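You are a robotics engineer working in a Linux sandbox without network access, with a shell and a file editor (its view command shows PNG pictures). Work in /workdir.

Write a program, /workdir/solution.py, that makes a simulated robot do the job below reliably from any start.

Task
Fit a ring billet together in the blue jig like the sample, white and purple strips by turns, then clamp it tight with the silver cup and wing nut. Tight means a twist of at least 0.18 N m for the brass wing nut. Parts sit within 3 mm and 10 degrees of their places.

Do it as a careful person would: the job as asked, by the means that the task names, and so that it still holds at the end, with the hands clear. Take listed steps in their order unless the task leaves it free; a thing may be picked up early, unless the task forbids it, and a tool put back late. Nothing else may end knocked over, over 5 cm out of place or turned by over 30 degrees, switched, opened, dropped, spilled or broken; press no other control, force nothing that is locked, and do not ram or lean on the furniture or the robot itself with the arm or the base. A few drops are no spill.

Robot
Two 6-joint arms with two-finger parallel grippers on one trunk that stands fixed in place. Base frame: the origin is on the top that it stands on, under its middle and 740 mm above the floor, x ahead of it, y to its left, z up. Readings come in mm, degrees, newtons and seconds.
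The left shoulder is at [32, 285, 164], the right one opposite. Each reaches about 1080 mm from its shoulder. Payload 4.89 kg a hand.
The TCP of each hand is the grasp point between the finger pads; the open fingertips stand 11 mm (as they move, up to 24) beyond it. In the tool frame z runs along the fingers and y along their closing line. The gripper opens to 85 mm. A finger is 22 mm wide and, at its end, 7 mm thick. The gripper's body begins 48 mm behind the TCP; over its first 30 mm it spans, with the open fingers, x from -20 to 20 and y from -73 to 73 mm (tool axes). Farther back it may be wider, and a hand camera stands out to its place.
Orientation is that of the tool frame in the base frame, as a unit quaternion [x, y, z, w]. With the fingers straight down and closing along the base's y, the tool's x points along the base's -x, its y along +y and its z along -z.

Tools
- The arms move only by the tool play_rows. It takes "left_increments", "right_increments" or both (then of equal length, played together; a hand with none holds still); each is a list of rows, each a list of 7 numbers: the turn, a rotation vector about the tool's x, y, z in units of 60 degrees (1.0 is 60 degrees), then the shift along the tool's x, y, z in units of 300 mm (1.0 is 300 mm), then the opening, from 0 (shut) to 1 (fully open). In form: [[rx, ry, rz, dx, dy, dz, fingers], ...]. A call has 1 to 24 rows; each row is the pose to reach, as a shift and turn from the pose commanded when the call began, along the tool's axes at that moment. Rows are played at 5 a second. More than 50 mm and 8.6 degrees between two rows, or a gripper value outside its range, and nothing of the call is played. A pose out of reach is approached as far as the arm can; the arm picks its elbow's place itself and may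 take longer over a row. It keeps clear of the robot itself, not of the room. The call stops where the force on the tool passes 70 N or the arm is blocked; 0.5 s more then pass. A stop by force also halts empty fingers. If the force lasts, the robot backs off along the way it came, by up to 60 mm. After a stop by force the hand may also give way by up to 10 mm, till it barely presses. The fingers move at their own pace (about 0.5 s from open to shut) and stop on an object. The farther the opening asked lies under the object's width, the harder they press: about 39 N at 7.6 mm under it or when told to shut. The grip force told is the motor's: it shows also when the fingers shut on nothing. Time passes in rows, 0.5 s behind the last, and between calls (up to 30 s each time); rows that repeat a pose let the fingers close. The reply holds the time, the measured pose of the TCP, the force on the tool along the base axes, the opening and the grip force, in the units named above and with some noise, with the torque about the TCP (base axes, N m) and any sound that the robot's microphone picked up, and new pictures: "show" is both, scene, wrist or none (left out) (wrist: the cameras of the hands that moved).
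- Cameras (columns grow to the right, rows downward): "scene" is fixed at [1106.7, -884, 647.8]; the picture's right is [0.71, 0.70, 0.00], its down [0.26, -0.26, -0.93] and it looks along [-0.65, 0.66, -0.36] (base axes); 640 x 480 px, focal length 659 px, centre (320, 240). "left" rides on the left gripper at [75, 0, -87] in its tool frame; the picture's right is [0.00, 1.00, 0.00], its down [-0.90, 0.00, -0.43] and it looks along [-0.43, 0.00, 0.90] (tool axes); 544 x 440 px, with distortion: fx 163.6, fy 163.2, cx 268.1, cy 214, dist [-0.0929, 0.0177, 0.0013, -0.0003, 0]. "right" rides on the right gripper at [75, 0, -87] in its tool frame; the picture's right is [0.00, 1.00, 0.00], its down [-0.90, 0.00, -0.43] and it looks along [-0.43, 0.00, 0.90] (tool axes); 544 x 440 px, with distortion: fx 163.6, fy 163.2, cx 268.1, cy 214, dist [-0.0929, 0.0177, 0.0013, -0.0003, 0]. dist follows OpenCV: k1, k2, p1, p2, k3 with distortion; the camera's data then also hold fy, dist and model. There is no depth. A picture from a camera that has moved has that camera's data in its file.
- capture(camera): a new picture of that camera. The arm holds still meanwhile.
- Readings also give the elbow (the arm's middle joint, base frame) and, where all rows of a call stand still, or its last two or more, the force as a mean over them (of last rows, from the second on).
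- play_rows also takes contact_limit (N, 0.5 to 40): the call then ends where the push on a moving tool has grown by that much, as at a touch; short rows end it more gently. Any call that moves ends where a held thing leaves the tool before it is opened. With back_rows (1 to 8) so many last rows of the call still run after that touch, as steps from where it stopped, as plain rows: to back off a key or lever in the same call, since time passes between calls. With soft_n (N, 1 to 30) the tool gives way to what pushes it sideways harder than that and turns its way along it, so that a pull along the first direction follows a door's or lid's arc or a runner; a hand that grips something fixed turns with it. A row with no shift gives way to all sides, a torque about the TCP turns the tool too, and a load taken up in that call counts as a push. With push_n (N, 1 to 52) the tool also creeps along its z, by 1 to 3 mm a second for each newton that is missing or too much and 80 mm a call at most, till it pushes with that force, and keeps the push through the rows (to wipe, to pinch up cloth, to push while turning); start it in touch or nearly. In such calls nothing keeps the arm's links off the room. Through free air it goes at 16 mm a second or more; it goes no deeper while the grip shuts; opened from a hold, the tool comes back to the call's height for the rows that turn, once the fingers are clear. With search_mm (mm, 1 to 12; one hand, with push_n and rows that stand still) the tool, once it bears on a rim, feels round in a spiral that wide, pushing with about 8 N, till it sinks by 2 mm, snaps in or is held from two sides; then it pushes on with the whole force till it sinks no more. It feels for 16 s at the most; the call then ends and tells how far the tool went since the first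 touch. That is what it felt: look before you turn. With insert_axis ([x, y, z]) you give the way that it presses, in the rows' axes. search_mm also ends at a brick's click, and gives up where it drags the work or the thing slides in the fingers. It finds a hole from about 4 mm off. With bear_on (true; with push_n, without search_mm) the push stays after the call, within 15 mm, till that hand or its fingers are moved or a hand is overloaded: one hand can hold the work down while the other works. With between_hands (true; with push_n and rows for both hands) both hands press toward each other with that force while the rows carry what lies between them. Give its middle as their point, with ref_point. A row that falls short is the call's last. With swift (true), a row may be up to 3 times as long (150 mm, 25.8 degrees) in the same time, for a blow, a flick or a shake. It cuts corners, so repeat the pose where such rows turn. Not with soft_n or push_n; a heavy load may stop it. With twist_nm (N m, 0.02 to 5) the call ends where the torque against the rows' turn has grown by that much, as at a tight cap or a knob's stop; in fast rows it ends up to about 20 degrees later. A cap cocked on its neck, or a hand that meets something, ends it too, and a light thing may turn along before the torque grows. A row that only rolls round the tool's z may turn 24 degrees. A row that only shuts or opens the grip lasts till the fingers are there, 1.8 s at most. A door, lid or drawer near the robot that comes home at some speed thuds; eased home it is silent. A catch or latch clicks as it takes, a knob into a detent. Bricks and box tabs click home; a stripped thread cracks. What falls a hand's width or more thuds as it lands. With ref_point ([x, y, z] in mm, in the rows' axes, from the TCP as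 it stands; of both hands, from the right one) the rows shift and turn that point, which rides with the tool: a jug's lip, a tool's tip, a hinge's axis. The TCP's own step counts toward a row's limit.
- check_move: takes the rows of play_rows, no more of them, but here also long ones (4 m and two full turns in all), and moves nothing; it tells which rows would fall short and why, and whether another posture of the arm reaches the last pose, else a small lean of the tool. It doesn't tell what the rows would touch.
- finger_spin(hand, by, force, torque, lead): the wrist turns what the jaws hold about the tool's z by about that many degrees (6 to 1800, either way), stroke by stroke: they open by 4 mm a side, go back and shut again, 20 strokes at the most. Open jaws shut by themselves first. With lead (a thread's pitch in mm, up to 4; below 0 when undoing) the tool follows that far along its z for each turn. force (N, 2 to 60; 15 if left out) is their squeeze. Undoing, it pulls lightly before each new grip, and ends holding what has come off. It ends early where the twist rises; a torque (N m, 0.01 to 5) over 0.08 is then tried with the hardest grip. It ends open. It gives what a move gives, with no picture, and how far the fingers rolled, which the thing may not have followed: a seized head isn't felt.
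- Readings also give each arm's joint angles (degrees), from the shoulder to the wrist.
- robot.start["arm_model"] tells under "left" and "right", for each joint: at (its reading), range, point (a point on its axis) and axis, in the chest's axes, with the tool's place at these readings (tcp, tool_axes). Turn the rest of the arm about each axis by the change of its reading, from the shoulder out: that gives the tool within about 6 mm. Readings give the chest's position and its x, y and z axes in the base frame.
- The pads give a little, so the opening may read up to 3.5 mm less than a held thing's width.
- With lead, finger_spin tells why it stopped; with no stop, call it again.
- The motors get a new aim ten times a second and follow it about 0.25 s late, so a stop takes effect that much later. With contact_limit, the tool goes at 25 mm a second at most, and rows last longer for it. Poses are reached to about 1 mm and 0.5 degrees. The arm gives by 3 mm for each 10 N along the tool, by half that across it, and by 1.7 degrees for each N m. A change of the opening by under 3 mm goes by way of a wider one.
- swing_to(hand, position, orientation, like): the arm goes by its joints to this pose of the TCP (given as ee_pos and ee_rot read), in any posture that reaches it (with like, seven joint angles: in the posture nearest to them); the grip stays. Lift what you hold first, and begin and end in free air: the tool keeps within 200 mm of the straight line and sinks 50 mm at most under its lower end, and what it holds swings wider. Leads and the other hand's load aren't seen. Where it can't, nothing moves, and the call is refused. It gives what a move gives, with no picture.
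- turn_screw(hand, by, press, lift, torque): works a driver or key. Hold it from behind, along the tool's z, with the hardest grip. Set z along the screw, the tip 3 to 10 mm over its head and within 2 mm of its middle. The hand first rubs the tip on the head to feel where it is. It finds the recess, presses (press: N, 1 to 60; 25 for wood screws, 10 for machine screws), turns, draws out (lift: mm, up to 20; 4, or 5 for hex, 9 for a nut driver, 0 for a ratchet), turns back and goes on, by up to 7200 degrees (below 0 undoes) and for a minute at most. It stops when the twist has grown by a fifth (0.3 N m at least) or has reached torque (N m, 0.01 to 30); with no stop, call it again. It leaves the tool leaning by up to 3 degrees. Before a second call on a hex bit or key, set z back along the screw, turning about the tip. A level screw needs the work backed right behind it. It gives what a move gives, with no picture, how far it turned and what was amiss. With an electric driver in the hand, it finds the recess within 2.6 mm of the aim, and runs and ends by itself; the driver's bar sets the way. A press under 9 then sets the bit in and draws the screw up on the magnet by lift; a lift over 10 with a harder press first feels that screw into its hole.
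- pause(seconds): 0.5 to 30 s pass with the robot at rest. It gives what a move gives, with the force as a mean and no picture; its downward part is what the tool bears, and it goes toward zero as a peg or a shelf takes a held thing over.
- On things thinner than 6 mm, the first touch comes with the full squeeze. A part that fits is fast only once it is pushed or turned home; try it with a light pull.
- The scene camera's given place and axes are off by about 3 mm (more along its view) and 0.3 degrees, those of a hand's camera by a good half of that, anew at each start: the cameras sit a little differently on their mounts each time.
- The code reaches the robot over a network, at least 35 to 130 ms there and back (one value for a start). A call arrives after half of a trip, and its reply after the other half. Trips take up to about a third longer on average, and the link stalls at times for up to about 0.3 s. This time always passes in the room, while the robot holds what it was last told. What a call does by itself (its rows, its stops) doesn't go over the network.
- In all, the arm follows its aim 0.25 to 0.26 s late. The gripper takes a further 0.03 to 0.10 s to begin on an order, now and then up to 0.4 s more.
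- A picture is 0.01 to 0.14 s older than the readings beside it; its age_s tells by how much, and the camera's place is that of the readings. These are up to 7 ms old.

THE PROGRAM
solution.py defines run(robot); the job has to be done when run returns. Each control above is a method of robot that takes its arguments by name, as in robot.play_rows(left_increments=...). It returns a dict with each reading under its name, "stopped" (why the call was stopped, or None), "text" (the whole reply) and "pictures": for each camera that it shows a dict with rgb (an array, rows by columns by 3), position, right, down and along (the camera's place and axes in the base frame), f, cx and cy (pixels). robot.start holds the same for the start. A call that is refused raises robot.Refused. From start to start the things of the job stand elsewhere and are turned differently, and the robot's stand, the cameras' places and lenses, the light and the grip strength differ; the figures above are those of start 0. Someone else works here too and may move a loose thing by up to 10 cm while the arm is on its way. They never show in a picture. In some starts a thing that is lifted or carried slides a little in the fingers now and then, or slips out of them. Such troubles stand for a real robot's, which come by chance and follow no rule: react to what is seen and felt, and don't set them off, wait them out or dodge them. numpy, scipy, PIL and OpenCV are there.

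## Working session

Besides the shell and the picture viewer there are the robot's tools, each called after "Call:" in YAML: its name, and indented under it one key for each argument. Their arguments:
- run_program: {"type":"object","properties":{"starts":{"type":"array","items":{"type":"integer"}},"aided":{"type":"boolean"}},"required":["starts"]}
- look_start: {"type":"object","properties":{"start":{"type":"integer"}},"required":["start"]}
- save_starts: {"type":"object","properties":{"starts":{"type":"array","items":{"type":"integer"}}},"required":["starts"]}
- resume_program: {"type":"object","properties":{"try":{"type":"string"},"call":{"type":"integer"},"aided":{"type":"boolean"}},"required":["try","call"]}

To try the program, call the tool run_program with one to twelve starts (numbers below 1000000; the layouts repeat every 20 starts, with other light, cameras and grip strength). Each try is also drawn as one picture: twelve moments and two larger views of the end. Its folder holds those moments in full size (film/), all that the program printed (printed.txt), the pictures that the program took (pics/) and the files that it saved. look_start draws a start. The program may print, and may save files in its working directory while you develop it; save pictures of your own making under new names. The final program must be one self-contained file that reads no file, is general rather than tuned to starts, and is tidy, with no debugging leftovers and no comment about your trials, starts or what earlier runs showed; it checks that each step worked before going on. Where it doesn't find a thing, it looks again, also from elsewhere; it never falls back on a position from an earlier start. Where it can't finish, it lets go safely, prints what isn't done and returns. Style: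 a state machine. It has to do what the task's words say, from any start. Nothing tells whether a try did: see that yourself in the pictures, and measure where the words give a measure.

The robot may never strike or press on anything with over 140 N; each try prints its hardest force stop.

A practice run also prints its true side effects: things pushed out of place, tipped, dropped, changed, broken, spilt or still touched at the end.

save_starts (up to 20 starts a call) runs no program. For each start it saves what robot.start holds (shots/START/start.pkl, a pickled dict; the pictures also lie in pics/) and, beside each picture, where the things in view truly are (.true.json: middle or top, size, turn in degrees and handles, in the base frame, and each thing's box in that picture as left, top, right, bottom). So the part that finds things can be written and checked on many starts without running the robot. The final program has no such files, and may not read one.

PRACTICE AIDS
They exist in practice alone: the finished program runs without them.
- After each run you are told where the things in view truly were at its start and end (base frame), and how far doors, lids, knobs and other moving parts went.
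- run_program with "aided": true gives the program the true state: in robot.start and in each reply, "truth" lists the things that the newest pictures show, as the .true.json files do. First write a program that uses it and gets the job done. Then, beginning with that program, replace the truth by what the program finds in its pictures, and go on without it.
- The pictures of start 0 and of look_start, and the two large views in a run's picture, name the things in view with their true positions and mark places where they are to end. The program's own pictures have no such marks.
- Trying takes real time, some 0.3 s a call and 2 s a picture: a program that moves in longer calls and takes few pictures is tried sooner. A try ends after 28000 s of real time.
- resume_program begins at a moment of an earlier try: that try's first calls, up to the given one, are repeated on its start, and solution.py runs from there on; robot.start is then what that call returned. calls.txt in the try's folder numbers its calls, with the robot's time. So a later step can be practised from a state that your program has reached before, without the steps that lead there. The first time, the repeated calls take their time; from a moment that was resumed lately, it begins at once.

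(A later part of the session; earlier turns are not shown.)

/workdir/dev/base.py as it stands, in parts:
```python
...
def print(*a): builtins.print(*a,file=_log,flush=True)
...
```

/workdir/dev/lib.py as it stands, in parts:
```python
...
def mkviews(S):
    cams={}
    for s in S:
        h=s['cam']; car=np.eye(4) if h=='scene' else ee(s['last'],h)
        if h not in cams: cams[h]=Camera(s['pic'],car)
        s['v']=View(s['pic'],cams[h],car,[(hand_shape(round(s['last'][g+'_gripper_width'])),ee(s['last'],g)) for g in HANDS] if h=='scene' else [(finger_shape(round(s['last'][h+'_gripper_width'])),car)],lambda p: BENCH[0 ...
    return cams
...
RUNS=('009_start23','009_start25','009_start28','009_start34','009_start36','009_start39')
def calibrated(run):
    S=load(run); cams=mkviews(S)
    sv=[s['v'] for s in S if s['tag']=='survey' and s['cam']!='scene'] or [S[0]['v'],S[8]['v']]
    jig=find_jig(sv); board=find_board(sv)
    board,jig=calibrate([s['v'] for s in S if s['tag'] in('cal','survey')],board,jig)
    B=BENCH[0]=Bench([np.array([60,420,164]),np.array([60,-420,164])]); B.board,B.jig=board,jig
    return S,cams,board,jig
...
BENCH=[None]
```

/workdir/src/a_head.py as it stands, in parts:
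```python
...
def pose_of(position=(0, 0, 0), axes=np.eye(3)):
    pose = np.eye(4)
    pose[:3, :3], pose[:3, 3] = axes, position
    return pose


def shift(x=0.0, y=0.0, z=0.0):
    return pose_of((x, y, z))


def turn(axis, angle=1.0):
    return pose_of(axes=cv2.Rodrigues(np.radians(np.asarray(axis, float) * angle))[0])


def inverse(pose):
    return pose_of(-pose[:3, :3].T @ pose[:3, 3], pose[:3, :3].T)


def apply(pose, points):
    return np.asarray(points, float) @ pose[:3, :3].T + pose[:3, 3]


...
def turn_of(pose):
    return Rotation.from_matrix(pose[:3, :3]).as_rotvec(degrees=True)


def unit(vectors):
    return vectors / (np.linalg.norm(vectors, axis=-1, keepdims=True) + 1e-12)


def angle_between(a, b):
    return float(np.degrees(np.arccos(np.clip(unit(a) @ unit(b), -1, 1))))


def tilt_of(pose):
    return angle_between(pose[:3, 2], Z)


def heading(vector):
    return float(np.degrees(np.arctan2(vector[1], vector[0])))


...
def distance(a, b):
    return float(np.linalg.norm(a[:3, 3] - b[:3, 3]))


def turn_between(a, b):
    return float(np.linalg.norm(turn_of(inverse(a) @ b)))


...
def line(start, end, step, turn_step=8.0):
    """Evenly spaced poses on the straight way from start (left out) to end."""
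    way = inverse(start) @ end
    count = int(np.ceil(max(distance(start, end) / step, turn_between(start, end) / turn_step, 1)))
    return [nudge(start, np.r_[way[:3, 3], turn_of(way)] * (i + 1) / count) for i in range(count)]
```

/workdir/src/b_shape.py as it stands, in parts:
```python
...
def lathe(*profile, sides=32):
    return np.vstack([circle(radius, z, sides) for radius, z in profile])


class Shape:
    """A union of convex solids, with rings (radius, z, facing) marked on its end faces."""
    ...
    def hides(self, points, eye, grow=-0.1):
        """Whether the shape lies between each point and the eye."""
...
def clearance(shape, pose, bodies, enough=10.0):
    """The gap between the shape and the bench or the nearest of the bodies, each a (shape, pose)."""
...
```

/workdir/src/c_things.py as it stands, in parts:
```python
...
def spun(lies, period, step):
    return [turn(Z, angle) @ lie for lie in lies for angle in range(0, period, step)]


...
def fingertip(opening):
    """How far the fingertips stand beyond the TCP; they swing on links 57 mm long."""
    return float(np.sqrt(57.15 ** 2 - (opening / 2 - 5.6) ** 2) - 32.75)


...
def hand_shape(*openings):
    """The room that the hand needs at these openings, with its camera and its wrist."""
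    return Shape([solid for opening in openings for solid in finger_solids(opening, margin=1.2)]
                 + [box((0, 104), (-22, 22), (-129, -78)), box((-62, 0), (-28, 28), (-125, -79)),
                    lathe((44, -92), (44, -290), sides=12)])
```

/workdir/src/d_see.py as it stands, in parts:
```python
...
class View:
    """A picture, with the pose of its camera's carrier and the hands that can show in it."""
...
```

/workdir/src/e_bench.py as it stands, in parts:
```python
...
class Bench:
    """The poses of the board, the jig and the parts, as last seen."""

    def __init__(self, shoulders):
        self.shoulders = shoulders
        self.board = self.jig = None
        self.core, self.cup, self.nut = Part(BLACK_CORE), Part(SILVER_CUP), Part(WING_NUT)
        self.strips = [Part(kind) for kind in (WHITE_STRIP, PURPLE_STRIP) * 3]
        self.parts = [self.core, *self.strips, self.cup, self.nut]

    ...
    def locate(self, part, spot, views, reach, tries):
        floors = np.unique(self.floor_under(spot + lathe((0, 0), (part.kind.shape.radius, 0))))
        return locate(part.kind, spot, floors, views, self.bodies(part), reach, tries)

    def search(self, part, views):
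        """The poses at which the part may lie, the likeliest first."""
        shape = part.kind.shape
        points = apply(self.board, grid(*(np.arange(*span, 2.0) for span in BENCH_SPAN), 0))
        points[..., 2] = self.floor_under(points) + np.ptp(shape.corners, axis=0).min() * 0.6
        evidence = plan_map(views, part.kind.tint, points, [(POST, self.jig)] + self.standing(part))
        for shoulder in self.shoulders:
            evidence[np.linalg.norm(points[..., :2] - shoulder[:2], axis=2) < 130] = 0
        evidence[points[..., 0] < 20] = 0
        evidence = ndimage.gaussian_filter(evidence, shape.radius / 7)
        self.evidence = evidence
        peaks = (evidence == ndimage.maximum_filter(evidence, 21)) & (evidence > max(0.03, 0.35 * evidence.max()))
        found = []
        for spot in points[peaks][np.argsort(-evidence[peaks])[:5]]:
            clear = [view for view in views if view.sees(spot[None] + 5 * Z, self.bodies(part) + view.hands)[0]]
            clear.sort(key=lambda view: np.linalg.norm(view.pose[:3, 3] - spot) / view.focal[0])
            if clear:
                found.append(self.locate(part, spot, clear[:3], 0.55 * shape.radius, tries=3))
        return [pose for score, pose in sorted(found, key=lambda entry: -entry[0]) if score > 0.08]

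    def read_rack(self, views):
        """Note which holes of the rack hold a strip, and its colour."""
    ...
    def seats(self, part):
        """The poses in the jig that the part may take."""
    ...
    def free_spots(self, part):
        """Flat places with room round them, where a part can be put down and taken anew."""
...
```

View /workdir/v/c.png

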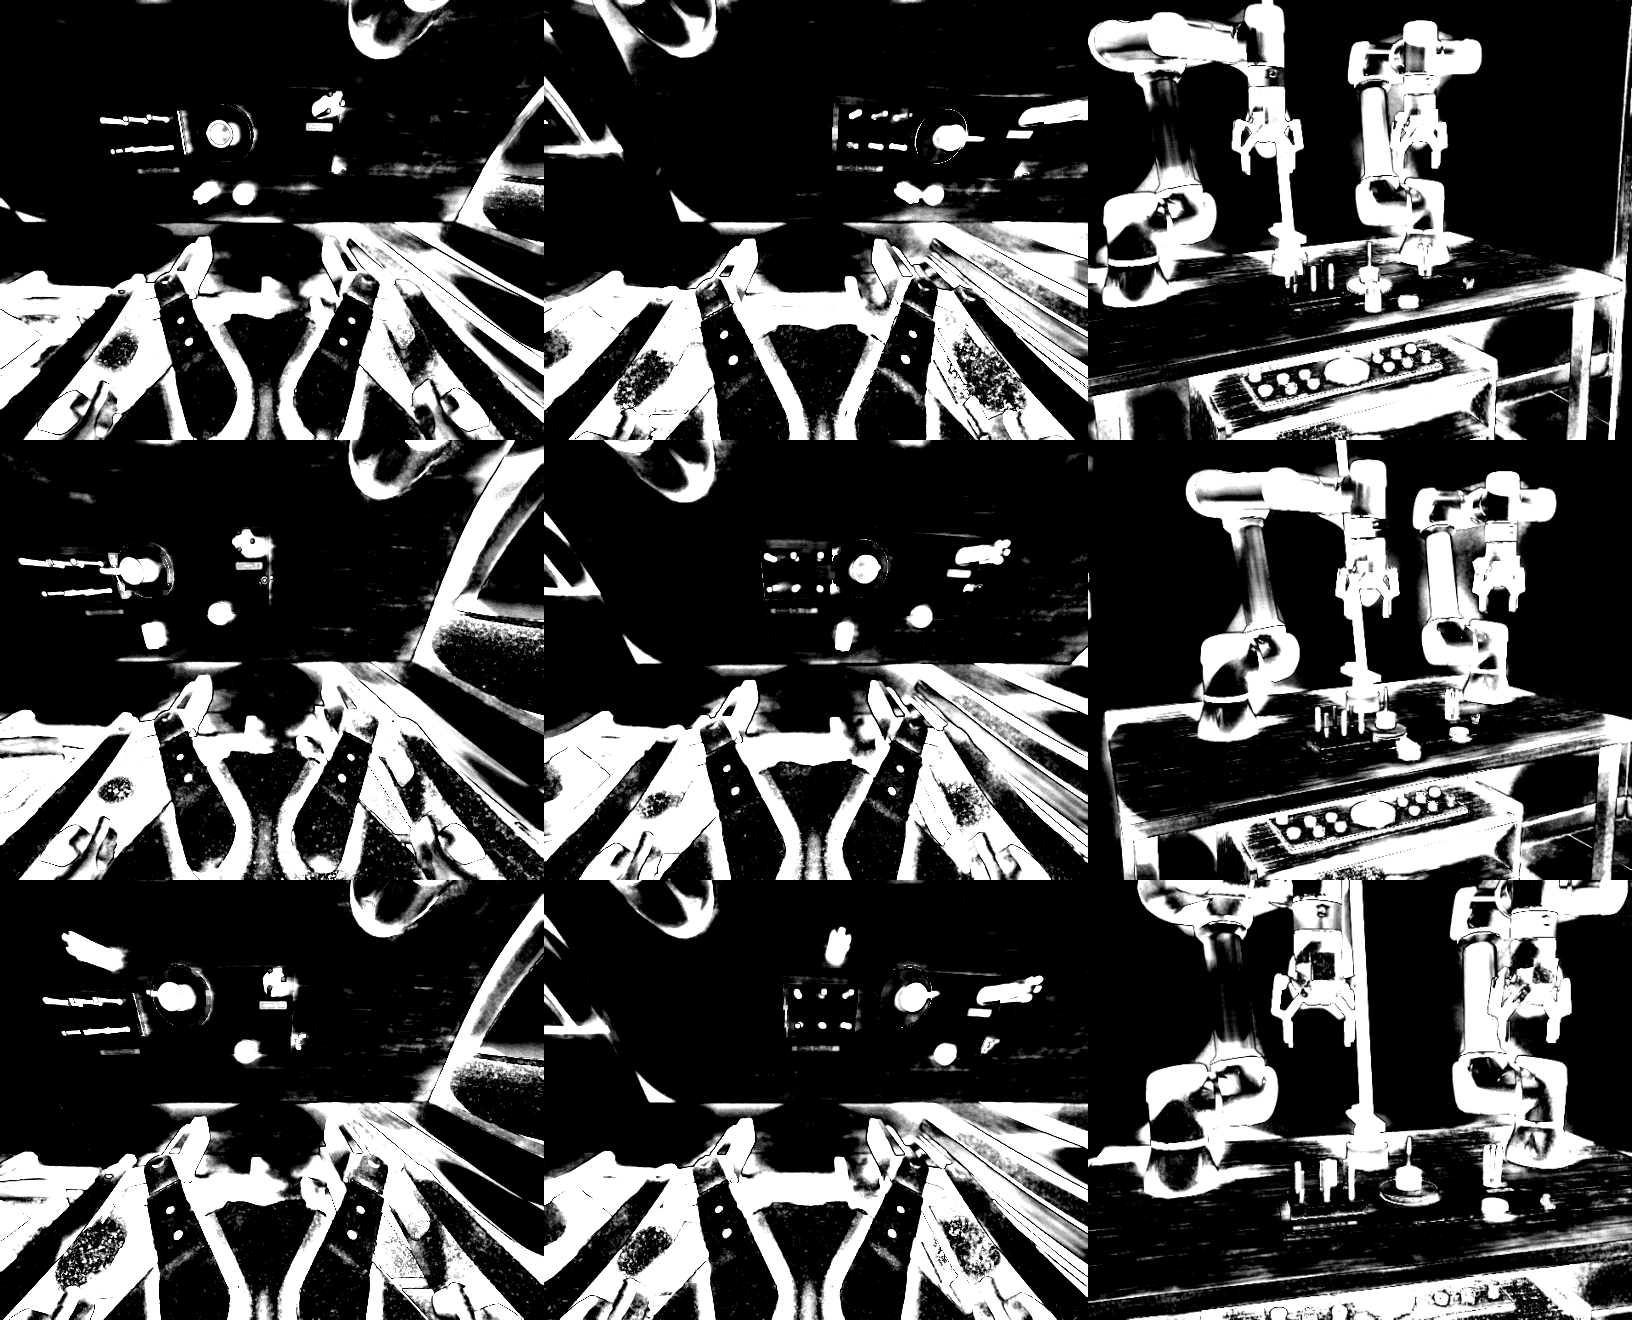

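```bash
cd /workdir && cat > src/f_arm.py <<'EOF'
# ---------------------------------------------------------------------------------------------
# The arms
# ---------------------------------------------------------------------------------------------

DOWN = turn(Y, 180)
UPPER_ARM, FOREARM, WRIST_SIDE, WRIST_LINK, WRIST_TO_TCP, LINK_RADIUS = 425.0, 392.0, 127.0, 100.0, 242.0, 60.0
ROLL_LIMIT = 168.0
TRAVEL_HEIGHT = 140.0  # the hand and its load cross the bench no lower than this
SHOULDER = Shape([lathe((80, -164), (64, -64), sides=12), box((-64, 64), (-64, 205), (-64, 70))], spacing=10)


class Link:
    """The robot and its latest readings."""

    def __init__(self, robot):
        self.robot, self.readings = robot, robot.start

    def call(self, control, **arguments):
        """Returns why the call was stopped, or None."""
        self.readings = getattr(self.robot, control)(**arguments)
        return self.readings["stopped"]

    def picture(self, camera):
        return self.robot.capture(camera=camera)["pictures"][camera]


class Arm:
    """One arm.  Its posture is the wrist's azimuth, reach and height and the tool's pitch, lean and roll."""

    def __init__(self, link, name):
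        self.link, self.name = link, name
        self.inward = -1 if name == "left" else 1
        self.shoulder = np.array([60.0, -420.0 * self.inward, 164.0])
        self.parked = self.tool_at([0, 500, 480, 0, 0, 0])
        self.opening = min(self.width, 85.0)
        self.load = []  # the shape that it holds, with that shape's pose in the tool frame

    def reading(self, name):
        return self.link.readings[f"{self.name}_{name}"]

    @property
    def tool(self):
        return pose_of(self.reading("ee_pos"), Rotation.from_quat(self.reading("ee_rot")).as_matrix())

    @property
    def width(self):
        return max(self.reading("gripper_width"), 0.0)

    def posture(self, tool):
        wrist = apply(tool, -WRIST_TO_TCP * Z) - self.shoulder
        reach = np.sqrt(max(wrist[:2] @ wrist[:2] - WRIST_SIDE ** 2, 1.0))
        azimuth = heading(wrist) - heading((reach, self.inward * WRIST_SIDE))
        axes = turn(Z, -azimuth) @ tool @ DOWN
        return np.array([azimuth, reach, wrist[2], heading(axes[[2, 0], 2]),
                         -np.degrees(np.arcsin(np.clip(axes[1, 2], -1, 1))), heading(axes[1, [1, 0]])])

    def tool_at(self, posture):
        azimuth, reach, height, pitch, lean, roll = posture
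        return (self.plane(azimuth) @ shift(reach, self.inward * WRIST_SIDE, height)
                @ turn(Y, pitch) @ turn(X, lean) @ turn(Z, roll) @ DOWN @ shift(z=WRIST_TO_TCP))

    def plane(self, azimuth):
        return pose_of(self.shoulder) @ turn(Z, azimuth)

    def shoulder_body(self, tool):
        return SHOULDER, self.plane(self.posture(tool)[0] + 90 - 90 * self.inward)

    def links(self, posture):
        """Points along the arm's links, or None where it cannot take the posture."""
        azimuth, reach, height, pitch, lean, roll = posture
        side, wrist = self.inward * Y, np.array([reach, 0, height])
        cuff = wrist - WRIST_LINK * turn(Y, pitch)[:3, 0]
        span = np.linalg.norm(cuff)
        if not (170 < span < 805 and cuff[0] > 70 and abs(pitch) < 80 and abs(lean) < 62 and abs(roll) < ROLL_LIMIT):
            return None
        bend = np.degrees(np.arccos((UPPER_ARM ** 2 + span ** 2 - FOREARM ** 2) / (2 * UPPER_ARM * span)))
        elbow = apply(turn(Y, -bend), unit(cuff) * UPPER_ARM)
        joints = np.array([150 * side, elbow + 175 * side, elbow - 10 * side, cuff - 10 * side,
                           cuff + WRIST_SIDE * side, wrist + WRIST_SIDE * side])
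        return apply(self.plane(azimuth), np.linspace(joints[:-1], joints[1:], 7).reshape(-1, 3))

    def raised(self, tool, load):
        bottom = min(shape.bottom(tool @ pose) for shape, pose in [(hand_shape(20, 85), np.eye(4)), *load])
        return shift(z=max(0.0, TRAVEL_HEIGHT - bottom)) @ tool

    def play(self, poses, **options):
        """Take the tool through the poses; returns why it was stopped, or None."""
        for first in range(0, len(poses), 24):
            ways = inverse(self.tool) @ np.array(poses[first:first + 24])
            rows = [np.r_[turn_of(way) / 60, way[:3, 3] / 300, self.opening / 85].tolist() for way in ways]
            stopped = self.link.call("play_rows", **{f"{self.name}_increments": rows}, **options)
            if stopped:
                return stopped
        return None

    def move(self, target, step=40.0):
        return self.play(line(self.tool, target, step) + [target])

    def settle(self, target):
        """Go to the target and correct what the move left over."""
        for _ in range(3):
            stopped = self.move(target, step=20.0)
            if stopped or distance(self.tool, target) < 0.45:
                break
        return stopped

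    def feel(self, target, step=3.0, force=5.0):
        """Go slowly towards the target; returns whether a touch ended the move."""
        return bool(self.play(line(self.tool, target, step), contact_limit=force))

    def travel(self, target):
        """Go up, across the bench and down to the target."""
        if distance(self.tool, target) < 5 and turn_between(self.tool, target) < 2:
            return None
        ends = [self.posture(self.raised(tool, self.load)) for tool in (self.tool, target)]
        way = line(self.tool, self.tool_at(ends[0]), 5.0)
        way += [self.raised(self.tool_at(posture), self.load) for posture in np.linspace(*ends, 120)]
        way += line(way[-1], target, 5.0)
        poses = [self.tool]
        for pose, following in zip(way, way[1:]):
            moving, coming = pose[:3, 3] - poses[-1][:3, 3], following[:3, 3] - pose[:3, 3]
            corner = moving @ coming < 0.7 * np.linalg.norm(moving) * np.linalg.norm(coming) - 1
            if corner or distance(poses[-1], following) > 45 or turn_between(poses[-1], following) > 8:
                poses.append(pose)
        return self.play(poses[1:] + [target, target])

    def grip(self, opening):
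        self.opening = min(opening, 85.0)
        self.play([self.tool])


EOF
cat > src/g_plan.py <<'EOF'
# ---------------------------------------------------------------------------------------------
# Planning
# ---------------------------------------------------------------------------------------------

PAD_HALF_WIDTH, PINCH_DEPTH, RELEASE_GAP = 11.0, 8.0, 7
STROKE_START = 140.0  # the wrist's roll at which a stroke of the nut begins


@dataclass
class Grasp:
    arm: Arm
    held: np.ndarray  # the part's pose in the tool frame
    width: int
    opening: int
    to_jig: bool      # False where the part is only moved to a better place


def cheapest(options, full_cost, limit):
    """The best of the options (least cost, option); full_cost gives (cost added, result) or None."""
    best_cost, best = np.inf, None
    for cost, option in sorted(options, key=lambda entry: entry[0])[:limit]:
        if cost >= best_cost - 1:
            break
        added, result = full_cost(*option) or (np.inf, None)
        if cost + added < best_cost:
            best_cost, best = cost + added, result
    return None if best is None else (best_cost, best)


def tool_tilt(tool):
    return 180 - tilt_of(tool)


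class Planner:
    """Chooses arms and hand poses that keep clear of everything on and around the bench."""

    def __init__(self, bench, arms):
        self.bench, self.arms = bench, arms

    def reaches(self, arm, tool, load=()):
        """Whether the arm gets to the pose from above, clear of the wall, the mast and the parked arm."""
        other = next(each for each in self.arms if each is not arm)
        idle = np.vstack([other.links(other.posture(other.parked)), apply(other.parked, [-60 * Z, -150 * Z])])
        for pose in (tool, arm.raised(tool, load)):
            links = arm.links(arm.posture(pose))
            if links is None:
                return False
            room = min(apply(inverse(self.bench.board), links)[:, 0].min() - WALL_X, MAST.gap(links).min(),
                       links[:, 2].min() - 60, np.linalg.norm(links[:, None] - idle, axis=2).min() - LINK_RADIUS)
            if room < LINK_RADIUS + 25:
                return False
        return True

    def effort(self, arm, tool, roll):
        """The cost of a pose: for the tool's tilt, the wrist's way from this roll and the arm's stretch."""
        posture = arm.posture(tool)
        return (tool_tilt(tool) / 25) ** 2 + abs(posture[5] - roll) / 90 + ((posture[1] - 480) / 250) ** 2

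    def viewpoint(self, spot, heights, aside, arms):
        """An arm and a tool pose from which its camera looks at the spot, from so far aside."""
        def full_cost(arm, tool):
            eye, bodies = apply(tool, (75, 0, -87)), self.bench.bodies() + [arm.shoulder_body(tool)]
            if not self.reaches(arm, tool) or clearance(hand_shape(85), tool, bodies, 20) < 15:
                return None
            hidden = sum(shape.hides(apply(inverse(pose), [spot]), apply(inverse(pose), eye), 8)[0] for shape, pose in bodies)
            return 3 * hidden, (arm, tool)

        options = []
        for arm, height, yaw, pitch in product(arms, heights, range(0, 360, 45), (0, 25, -25)):
            tool = pose_of(spot) @ turn(Z, yaw) @ turn(Y, pitch) @ shift(55, aside, height - 87) @ DOWN
            cost = (height - heights[0]) / 20 + self.effort(arm, tool, arm.posture(arm.tool)[5])
            options.append((cost + distance(arm.tool, tool) / 300, (arm, tool)))
        return (cheapest(options, full_cost, 400) or (0, None))[1]

    def release(self, part, grasp, roll):
        """The cost, the part's goal and the height over it at which the fingers have room to open."""
        arm, bodies = grasp.arm, self.bench.bodies(part)
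        hand, load = hand_shape(grasp.width, min(grasp.width + RELEASE_GAP, 85)), [(part.kind.shape, grasp.held)]

        def full_cost(goal, tool):
            if not self.reaches(arm, tool, load):
                return None
            lift = 0.0
            while lift <= (part.kind.fall if grasp.to_jig else 5):
                gap = clearance(hand, shift(z=lift) @ tool, bodies + [arm.shoulder_body(tool)], 4)
                if gap >= 1.2:
                    room = clearance(hand, shift(z=lift + 4) @ tool, bodies, 4)
                    return lift / 10 + 4 - room, (goal, lift)
                lift += max(1.4 - gap, 1.0)
            return None

        if grasp.to_jig:
            goals = [(0, seat) for seat in self.bench.seats(part)]
            roll = STROKE_START if part.kind is WING_NUT else roll
        else:
            lays = [(tilt_of(lay) / 6, lay) for lay in part.kind.lays if tool_tilt(lay @ inverse(grasp.held)) < 78]
            goals = [(cost, pose_of(spot - part.kind.shape.bottom(lay) * Z) @ spin
                      @ shift(*-apply(lay, part.kind.shape.middle)[:2]) @ lay)
                     for spot in (self.bench.free_spots(part) if lays else [])
                     for (cost, lay), spin in product(lays[:4], spun(UPRIGHT, 360, 45))]
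        tools = [(cost, goal, goal @ inverse(grasp.held)) for cost, goal in goals]
        return cheapest([(cost + self.effort(arm, tool, roll), (goal, tool))
                         for cost, goal, tool in tools if tool_tilt(tool) < 78], full_cost, 40)

    def pinches(self, part, pairs):
        """Tool poses that have the pads on a pair of points, with their cost, the part's pose and the points."""
        for end, pair, order in product(part.kind.ends, pairs, (1, -1)):
            pose = part.pose @ end
            points = apply(pose, pair[::order])
            span = points[1] - points[0]
            slope = abs(90 - angle_between(span, Z))
            closings = [(0, unit(span))] * (slope < 40) + [(slope / 6, unit(span * (1, 1, 0)))] * (2 < slope < 25)
            for (cost, closing), pitch, aside in product(closings, range(-180, 180, 15), (0, 5, -5, 8, -8)):
                axis = pose[:3, 2] if abs(pose[:3, 2] @ closing) < 0.7 else Z
                ahead = unit(np.cross(axis, closing))
                tool = pose_of(points.mean(0), np.c_[ahead, closing, np.cross(ahead, closing)]) @ turn(Y, pitch)
                if tool_tilt(tool) < 62:
                    tool = tool @ shift(aside, 0, PINCH_DEPTH - fingertip(span @ closing))
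                    yield cost + abs(aside) / 5, pitch, pose, points, shift(z=-cost * 2.5) @ tool

    def grasp(self, part, to_jig):
        """The best grasp of a part, and the part's pose as the grasp counts it."""
        bodies = self.bench.bodies(part)

        def full_cost(arm, pose, points, tool, play):
            width = round((points[1] - points[0]) @ tool[:3, 1])
            hand, around = hand_shape(width, min(width + play, 85)), bodies + [arm.shoulder_body(tool)]
            if not self.reaches(arm, tool, [(part.kind.shape, inverse(tool) @ pose)]):
                return None
            for _ in range(6):
                on_pads = apply(inverse(tool), points)
                hold = min(PAD_HALF_WIDTH - np.abs(on_pads[:, 0]).max(), fingertip(width) - on_pads[:, 2].max())
                gap = clearance(hand, tool, around) if hold > 1 else -np.inf
                if gap > 0.3 or gap < -9:
                    break
                tool = shift(z=max(0.5 - gap, 0.4)) @ tool
            if gap <= 0.3 or not self.reaches(arm, tool @ shift(z=-APPROACH)):
                return None
            room = min(clearance(hand, tool @ shift(z=-back), around, 5) for back in (5, 20, APPROACH))
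            grasp = Grasp(arm, inverse(tool) @ pose, width, min(width + play, 85), to_jig)
            ending = self.release(part, grasp, arm.posture(tool)[5]) if room > 0.3 else None
            return ending and (ending[0] + 5 - room + 8 / min(hold, 4) - 2, (grasp, pose))

        pairs = part.kind.pinches + ([] if to_jig else part.kind.spare_pinches)
        steepest = (0 if part.kind is WING_NUT else 60) if to_jig else 180
        options = [(cost + narrow + abs(pitch) / 15 * to_jig + self.effort(arm, tool, arm.posture(arm.tool)[5])
                    + distance(arm.tool, tool) / 400, (arm, pose, points, tool, play))
                   for cost, pitch, pose, points, tool in self.pinches(part, pairs) if abs(pitch) <= steepest
                   for arm in self.arms for narrow, play in ((0, 16), (2, 7))]
        return (cheapest(options, full_cost, 2500) or (0, None))[1]


APPROACH = 45.0  # how far before a grasp the hand halts to look again


EOF
cat > src/h_job.py <<'EOF'
EOF
python3 - <<'EOF'
s=open('/workdir/src/e_bench.py').read()
s=s.replace('''        for shoulder in self.shoulders:
            evidence[np.linalg.norm(points[..., :2] - shoulder[:2], axis=2) < 130] = 0
''','').replace("def __init__(self, shoulders):\n        self.shoulders = shoulders\n","def __init__(self):\n")
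open('/workdir/src/e_bench.py','w').write(s)
s=open('/workdir/dev/lib.py').read()
s=s.replace("Bench([np.array([60,420,164]),np.array([60,-420,164])])","Bench()")
s=s.replace("        s['v']=View(s['pic'],cams[h],car,[(","        s['v']=View(s['pic'],cams[h],car,[a.shoulder_body(a.tool) for a in fake_arms(s['last'])]+([(").replace("car)],lambda","car)]),lambda")
s+='''def fake_arms(last):
    import types
    l=types.SimpleNamespace(readings=last); return [Arm(l,h) for h in HANDS]
'''
open('/workdir/dev/lib.py','w').write(s)
EOF
cd dev; cat > t11.py <<'EOF'
from lib import *
P=pickle.load(open('poses.pkl','rb'))
for run in RUNS:
    S,cams,board,jig=calibrated(run); B=BENCH[0]
    arms=fake_arms(S[-1]['last']); PL=Planner(B,arms)
    if run==RUNS[0]:
        for s in S[3:12:2]:
            a=[a for a in fake_arms(s['last']) if a.name==s['cam']][0]; p=a.posture(a.tool); print(p,a.reading('joint angles'),a.reading('elbow'),a.links(p).reshape(7,5,3)[0,2],np.abs(a.tool_at(p)-a.tool).max())
    V=[s['v'] for s in S if s['tag'] in ('survey',)]; B.read_rack(V)
    for name,part in (('core',B.core),('cup',B.cup),('nut',B.nut)):
        Sx=[s for s in S if s['tag']==name]; W=[s['v'] for s in Sx[2:]]+[S[-1]['v']]
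        sc,part.pose=B.locate(part,apply(P[run,name],part.kind.shape.middle),W,10,8)
        if name=='nut': print(sc,tilt_of(part.pose),heading(part.pose[:,0]))
    for part in B.parts:
        t0=time.time(); r=PL.grasp(part,True) or PL.grasp(part,False)
        if r is None: print(run,part.kind.name,'NONE',time.time()-t0); continue
        g,pose=r; tool=pose@inverse(g.held); c,(goal,lift)=PL.release(part,g,g.arm.posture(tool)[5])
        print(run,part.kind.name,g.arm.name,g.to_jig,g.width,g.opening,'grip',inverse(g.held)[:3,3],'pick',g.arm.posture(tool)[3:].round(),'place',g.arm.posture(goal@inverse(g.held))[3:].round(),goal[:3,3].round(),round(tilt_of(goal)),round(lift,1),round(time.time()-t0,1))
        part.pose=goal; part.fitted=True
EOF
python3 t11.py
```

```text
[  50.62  528.69  226.99    0.32   -0.25 -120.51] [49.9, 11.3, 0.0, 107.5, 118.5, 90.3, 119.8] [106.1, -350.5, 580.5] [ 121.76 -360.51  580.38] 5.684341886080802e-14
[ 64.3  526.87 256.21  -6.54 -13.47 -64.1 ] [63.6, 10.1, 0.0, 106.2, 123.0, 103.4, 63.3] [85.9, -349.5, 583.6] [ 101.94 -355.93  582.16] 5.684341886080802e-14
[ 35.97 454.88 199.59   0.41   0.02 -36.08] [35.1, 4.2, 0.0, 120.6, 124.4, 90.0, 35.2] [82.3, -400.3, 588.2] [  92.41 -408.84  587.73] 8.526512829121202e-14
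[-38.79 406.26 232.2   -0.    -0.   -31.26] [37.8, -5.2, 0.0, 124.4, 119.2, 90.0, -32.2] [26.4, 440.4, 587.3] [ 38.28 450.28 587.48] 5.684341886080802e-14
[-47.28 303.88 256.46 -10.48  11.04  46.61] [45.9, -21.6, 0.0, 135.2, 124.4, 100.8, 45.2] [-52.5, 526.8, 558.4] [-36.54 539.28 560.46] 5.684341886080802e-14
0.3427095986512168 16.99999999940894 99.53531272201553
009_start23 core left True 35 51 grip [-0.   -0.   61.15] pick [  0.  -0. -17.] place [ -0.  -0. -10.] [282. 110.  25.] 0 0.0 0.6
009_start23 white strip right True 8 24 grip [-0.    5.   79.37] pick [-0.  0. 55.] place [ 0. -0. 79.] [272. 120.  25.] 0 6.4 2.2
009_start23 purple strip right True 8 24 grip [-0.   -5.   79.37] pick [-0.  0. 44.] place [ 0. -0. 82.] [292. 100.  25.] 0 6.4 1.2
009_start23 white strip right True 8 24 grip [-0.   -5.   79.37] pick [-0.  0. 40.] place [ 0. -0. 21.] [278.  96.  25.] 0 21.2 3.5
009_start23 purple strip right True 8 24 grip [-0.    5.   79.37] pick [-0.  0. 47.] place [ 0. -0. 20.] [286. 124.  25.] 0 21.2 3.5
009_start23 white strip right True 8 24 grip [ 5.   -0.   79.37] pick [ -0.   0. -46.] place [  0.  -0. -38.] [296. 114.  25.] 0 21.2 2.4
009_start23 purple strip right True 8 24 grip [-5.    0.   79.37] pick [ -0.   0. -47.] place [  0.  -0. -41.] [268. 106.  25.] 0 21.2 2.6
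009_start23 cup left True 48 64 grip [ 0.    0.   24.92] pick [ -0.   0. -22.] place [ -0.  -0. -25.] [282. 110.  91.] 0 0.0 0.7
009_start23 wing nut left True 16 32 grip [-0.74  0.   29.28] pick [   6.  -16. -111.] place [ -0.  -0. 140.] [282. 110. 114.] 0 0.0 0.0
0.4579624516237296 0.00011459665254114654 85.36757655807689
009_start25 core left True 35 51 grip [-10.71   0.    56.71] pick [  -9.   44. -103.] place [  18.  -42. -115.] [332.  60.  25.] 0 0.0 1.2
009_start25 white strip right True 8 24 grip [ 5.    0.   79.37] pick [  0.   0. -22.] place [  0.  -0. -46.] [346.  60.  25.] 0 6.4 1.2
009_start25 purple strip right True 8 24 grip [-5.    0.   79.37] pick [ -0.   0. -39.] place [  0.  -0. -49.] [318.  60.  25.] 0 6.4 1.4
009_start25 white strip left True 8 24 grip [-0.    5.   79.37] pick [  0.  -0. -38.] place [ -0.  -0. -24.] [325.  72.  25.] 0 21.2 2.7
009_start25 purple strip right True 8 24 grip [-0.   -5.   79.37] pick [ 0.  0. 62.] place [ 0. -0. 75.] [339.  48.  25.] 0 21.2 2.5
009_start25 white strip right True 8 24 grip [ 0.   -5.   79.37] pick [ 0.  0. 58.] place [ 0. -0. 13.] [325.  48.  25.] 0 21.2 2.0
009_start25 purple strip right True 8 24 grip [ 0.    5.   79.37] pick [ 0.  0. 58.] place [ 0. -0. 12.] [339.  72.  25.] 0 21.2 1.8
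009_start25 cup left True 48 64 grip [ 0.    0.   24.92] pick [ -0.  -0. -27.] place [ -0.  -0. -23.] [332.  60.  91.] 0 0.0 0.7
009_start25 wing nut left True 16 32 grip [ 0.    0.   26.85] pick [  0.  -0. -85.] place [ -0.  -0. 142.] [332.  60. 114.] 0 0.0 0.0
0.4181800301204215 0.00011459665254114654 90.90992236263388
009_start28 core left True 35 51 grip [-13.12  -0.    53.57] pick [ 25. -17.  32.] place [  9.  60. 100.] [332.  60.  25.] 0 0.0 1.6
009_start28 white strip right True 8 24 grip [ 5.    0.   79.37] pick [ -0.   0. -22.] place [  0.  -0. -17.] [344.  67.  25.] 0 6.4 1.5
009_start28 purple strip right True 8 24 grip [-0.   -5.   79.37] pick [-0.  0. 50.] place [  0.  -0. -18.] [320.  53.  25.] 0 6.4 1.3
009_start28 white strip right True 8 24 grip [ 0.   -5.   79.37] pick [-0.  0. 54.] place [ 0. -0. 44.] [332.  46.  25.] 0 21.2 2.2
009_start28 purple strip right True 8 24 grip [-0.    5.   79.37] pick [-0.  0. 57.] place [ 0. -0. 41.] [332.  74.  25.] 0 21.2 2.2
009_start28 white strip right True 8 24 grip [ 0.    5.   79.37] pick [-0.  0. 57.] place [  0.  -0. 101.] [320.  67.  25.] 0 21.2 2.1
009_start28 purple strip right True 8 24 grip [-0.   -5.   79.37] pick [-0.  0. 57.] place [  0.  -0. 105.] [344.  53.  25.] 0 21.2 2.2
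009_start28 cup left True 48 64 grip [ 0.   -0.   24.92] pick [ 20.  -5. -27.] place [ -0.  -0. -23.] [332.  60.  91.] 0 0.0 1.5
009_start28 wing nut left True 16 32 grip [-0.    0.   26.85] pick [ -0.  -0. -89.] place [ -0.  -0. 142.] [332.  60. 114.] 0 0.0 0.0
0.3306635089794288 128.00000000294716 161.64702292047997
009_start34 core right True 35 51 grip [-0.   -0.   61.15] pick [ -0.   0. -19.] place [ -0.   0. -15.] [353.  50.  25.] 0 0.0 0.6
009_start34 white strip right True 8 24 grip [ 5.   -0.   79.37] pick [  0.   0. -20.] place [ -0.   0. -43.] [367.  50.  25.] 0 6.4 1.0
009_start34 purple strip right True 8 24 grip [-5.   -0.   79.37] pick [  0.   0. -38.] place [ -0.   0. -46.] [339.  50.  25.] 0 6.4 0.7
009_start34 white strip right True 8 24 grip [-5.    0.   79.37] pick [  0.   0. -37.] place [-0.  0. 16.] [346.  37.  25.] 0 21.2 3.3
009_start34 purple strip right True 8 24 grip [ 5.    0.   79.37] pick [  0.   0. -30.] place [-0.  0. 15.] [360.  62.  25.] 0 21.2 2.6
009_start34 white strip right True 8 24 grip [-5.    0.   79.37] pick [  0.   0. -33.] place [  -0.    0. -107.] [346.  62.  25.] 0 21.2 2.4
009_start34 purple strip right True 8 24 grip [ 5.   -0.   79.37] pick [  0.   0. -33.] place [  -0.    0. -103.] [360.  37.  25.] 0 21.2 1.8
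009_start34 cup right True 48 64 grip [-0.    0.   24.92] pick [ -0.  -0. -36.] place [ -0.   0. -30.] [353.  50.  91.] 0 0.0 0.9
009_start34 wing nut left False 41 57 grip [ 0.   16.66  4.78] pick [ 14. -18.  51.] place [-14.  21.  56.] [317. -77.  39.] 80 0.0 3.3
0.3453455598975087 0.00011459665254114654 111.43238529226653
009_start36 core right True 35 51 grip [-7.57  0.   59.12] pick [57. 20. -5.] place [-29.  -8. -14.] [269. -69.  25.] 0 0.0 1.6
009_start36 white strip right True 8 24 grip [ 5.    0.   79.37] pick [-0.  0. -8.] place [ -0.   0. -11.] [282. -62.  25.] 0 6.4 1.0
009_start36 purple strip right True 8 24 grip [-5.   -0.   79.37] pick [ -0.   0. -27.] place [ -0.   0. -12.] [257. -76.  25.] 0 6.4 1.1
009_start36 white strip left True 8 24 grip [-0.   -5.   79.37] pick [  0.   0. -33.] place [  0.   0. -36.] [269. -83.  25.] 0 21.2 2.9
009_start36 purple strip right True 8 24 grip [ 0.    5.   79.37] pick [-0.  0. 68.] place [-0.  0. 47.] [269. -55.  25.] 0 21.2 3.1
009_start36 white strip right True 8 24 grip [-0.    5.   79.37] pick [-0.  0. 65.] place [ -0.   0. 106.] [257. -62.  25.] 0 21.2 2.0
009_start36 purple strip left True 8 24 grip [-0.   -5.   79.37] pick [  0.   0. -32.] place [ 0.  0. 22.] [282. -76.  25.] 0 21.2 2.0
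009_start36 cup left True 48 64 grip [ 0.    0.   24.92] pick [ -0.   0. -28.] place [  0.   0. -22.] [269. -69.  91.] 0 0.0 0.8
009_start36 wing nut left False 41 57 grip [-0.  -0.  30.9] pick [-0. -0. 43.] place [-0.  0. 40.] [417. -40.   0.] 0 0.0 0.3
0.35061151875396246 89.99999999905823 167.98805459944936
009_start39 core right True 35 51 grip [ 0.    0.   61.15] pick [  0.  -0. -29.] place [ -0.  -0. -36.] [250.  21.  25.] 0 0.0 0.6
009_start39 white strip right True 8 24 grip [ 5.   -0.   79.37] pick [ -0.   0. -21.] place [ -0.  -0. -35.] [264.  25.  25.] 0 6.4 0.9
009_start39 purple strip right True 8 24 grip [-5.    0.   79.37] pick [ -0.   0. -36.] place [ -0.  -0. -38.] [236.  17.  25.] 0 6.4 0.8
009_start39 white strip right True 8 24 grip [-5.    0.   79.37] pick [ -0.   0. -39.] place [ -0.  -0. -99.] [240.  31.  25.] 0 21.2 2.8
009_start39 purple strip right True 8 24 grip [ 5.    0.   79.37] pick [ -0.   0. -28.] place [-0. -0. 23.] [254.  35.  25.] 0 21.2 2.4
009_start39 white strip right True 8 24 grip [-5.    0.   79.37] pick [ -0.   0. -34.] place [-0. -0. 25.] [246.   7.  25.] 0 21.2 1.7
009_start39 purple strip right True 8 24 grip [ 5.    0.   79.37] pick [ -0.   0. -28.] place [ -0.  -0. -94.] [260.  11.  25.] 0 21.2 1.1
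009_start39 cup left True 48 64 grip [ 0.   -0.   24.92] pick [ -0.  -0. -20.] place [ -0.   0. -27.] [250.  21.  91.] 0 0.0 0.8
009_start39 wing nut left False 39 55 grip [ 4.94 15.21 19.5 ] pick [  17.  -25. -126.] place [ -11.   48. -100.] [416.   8.   2.] 12 1.0 3.5
```

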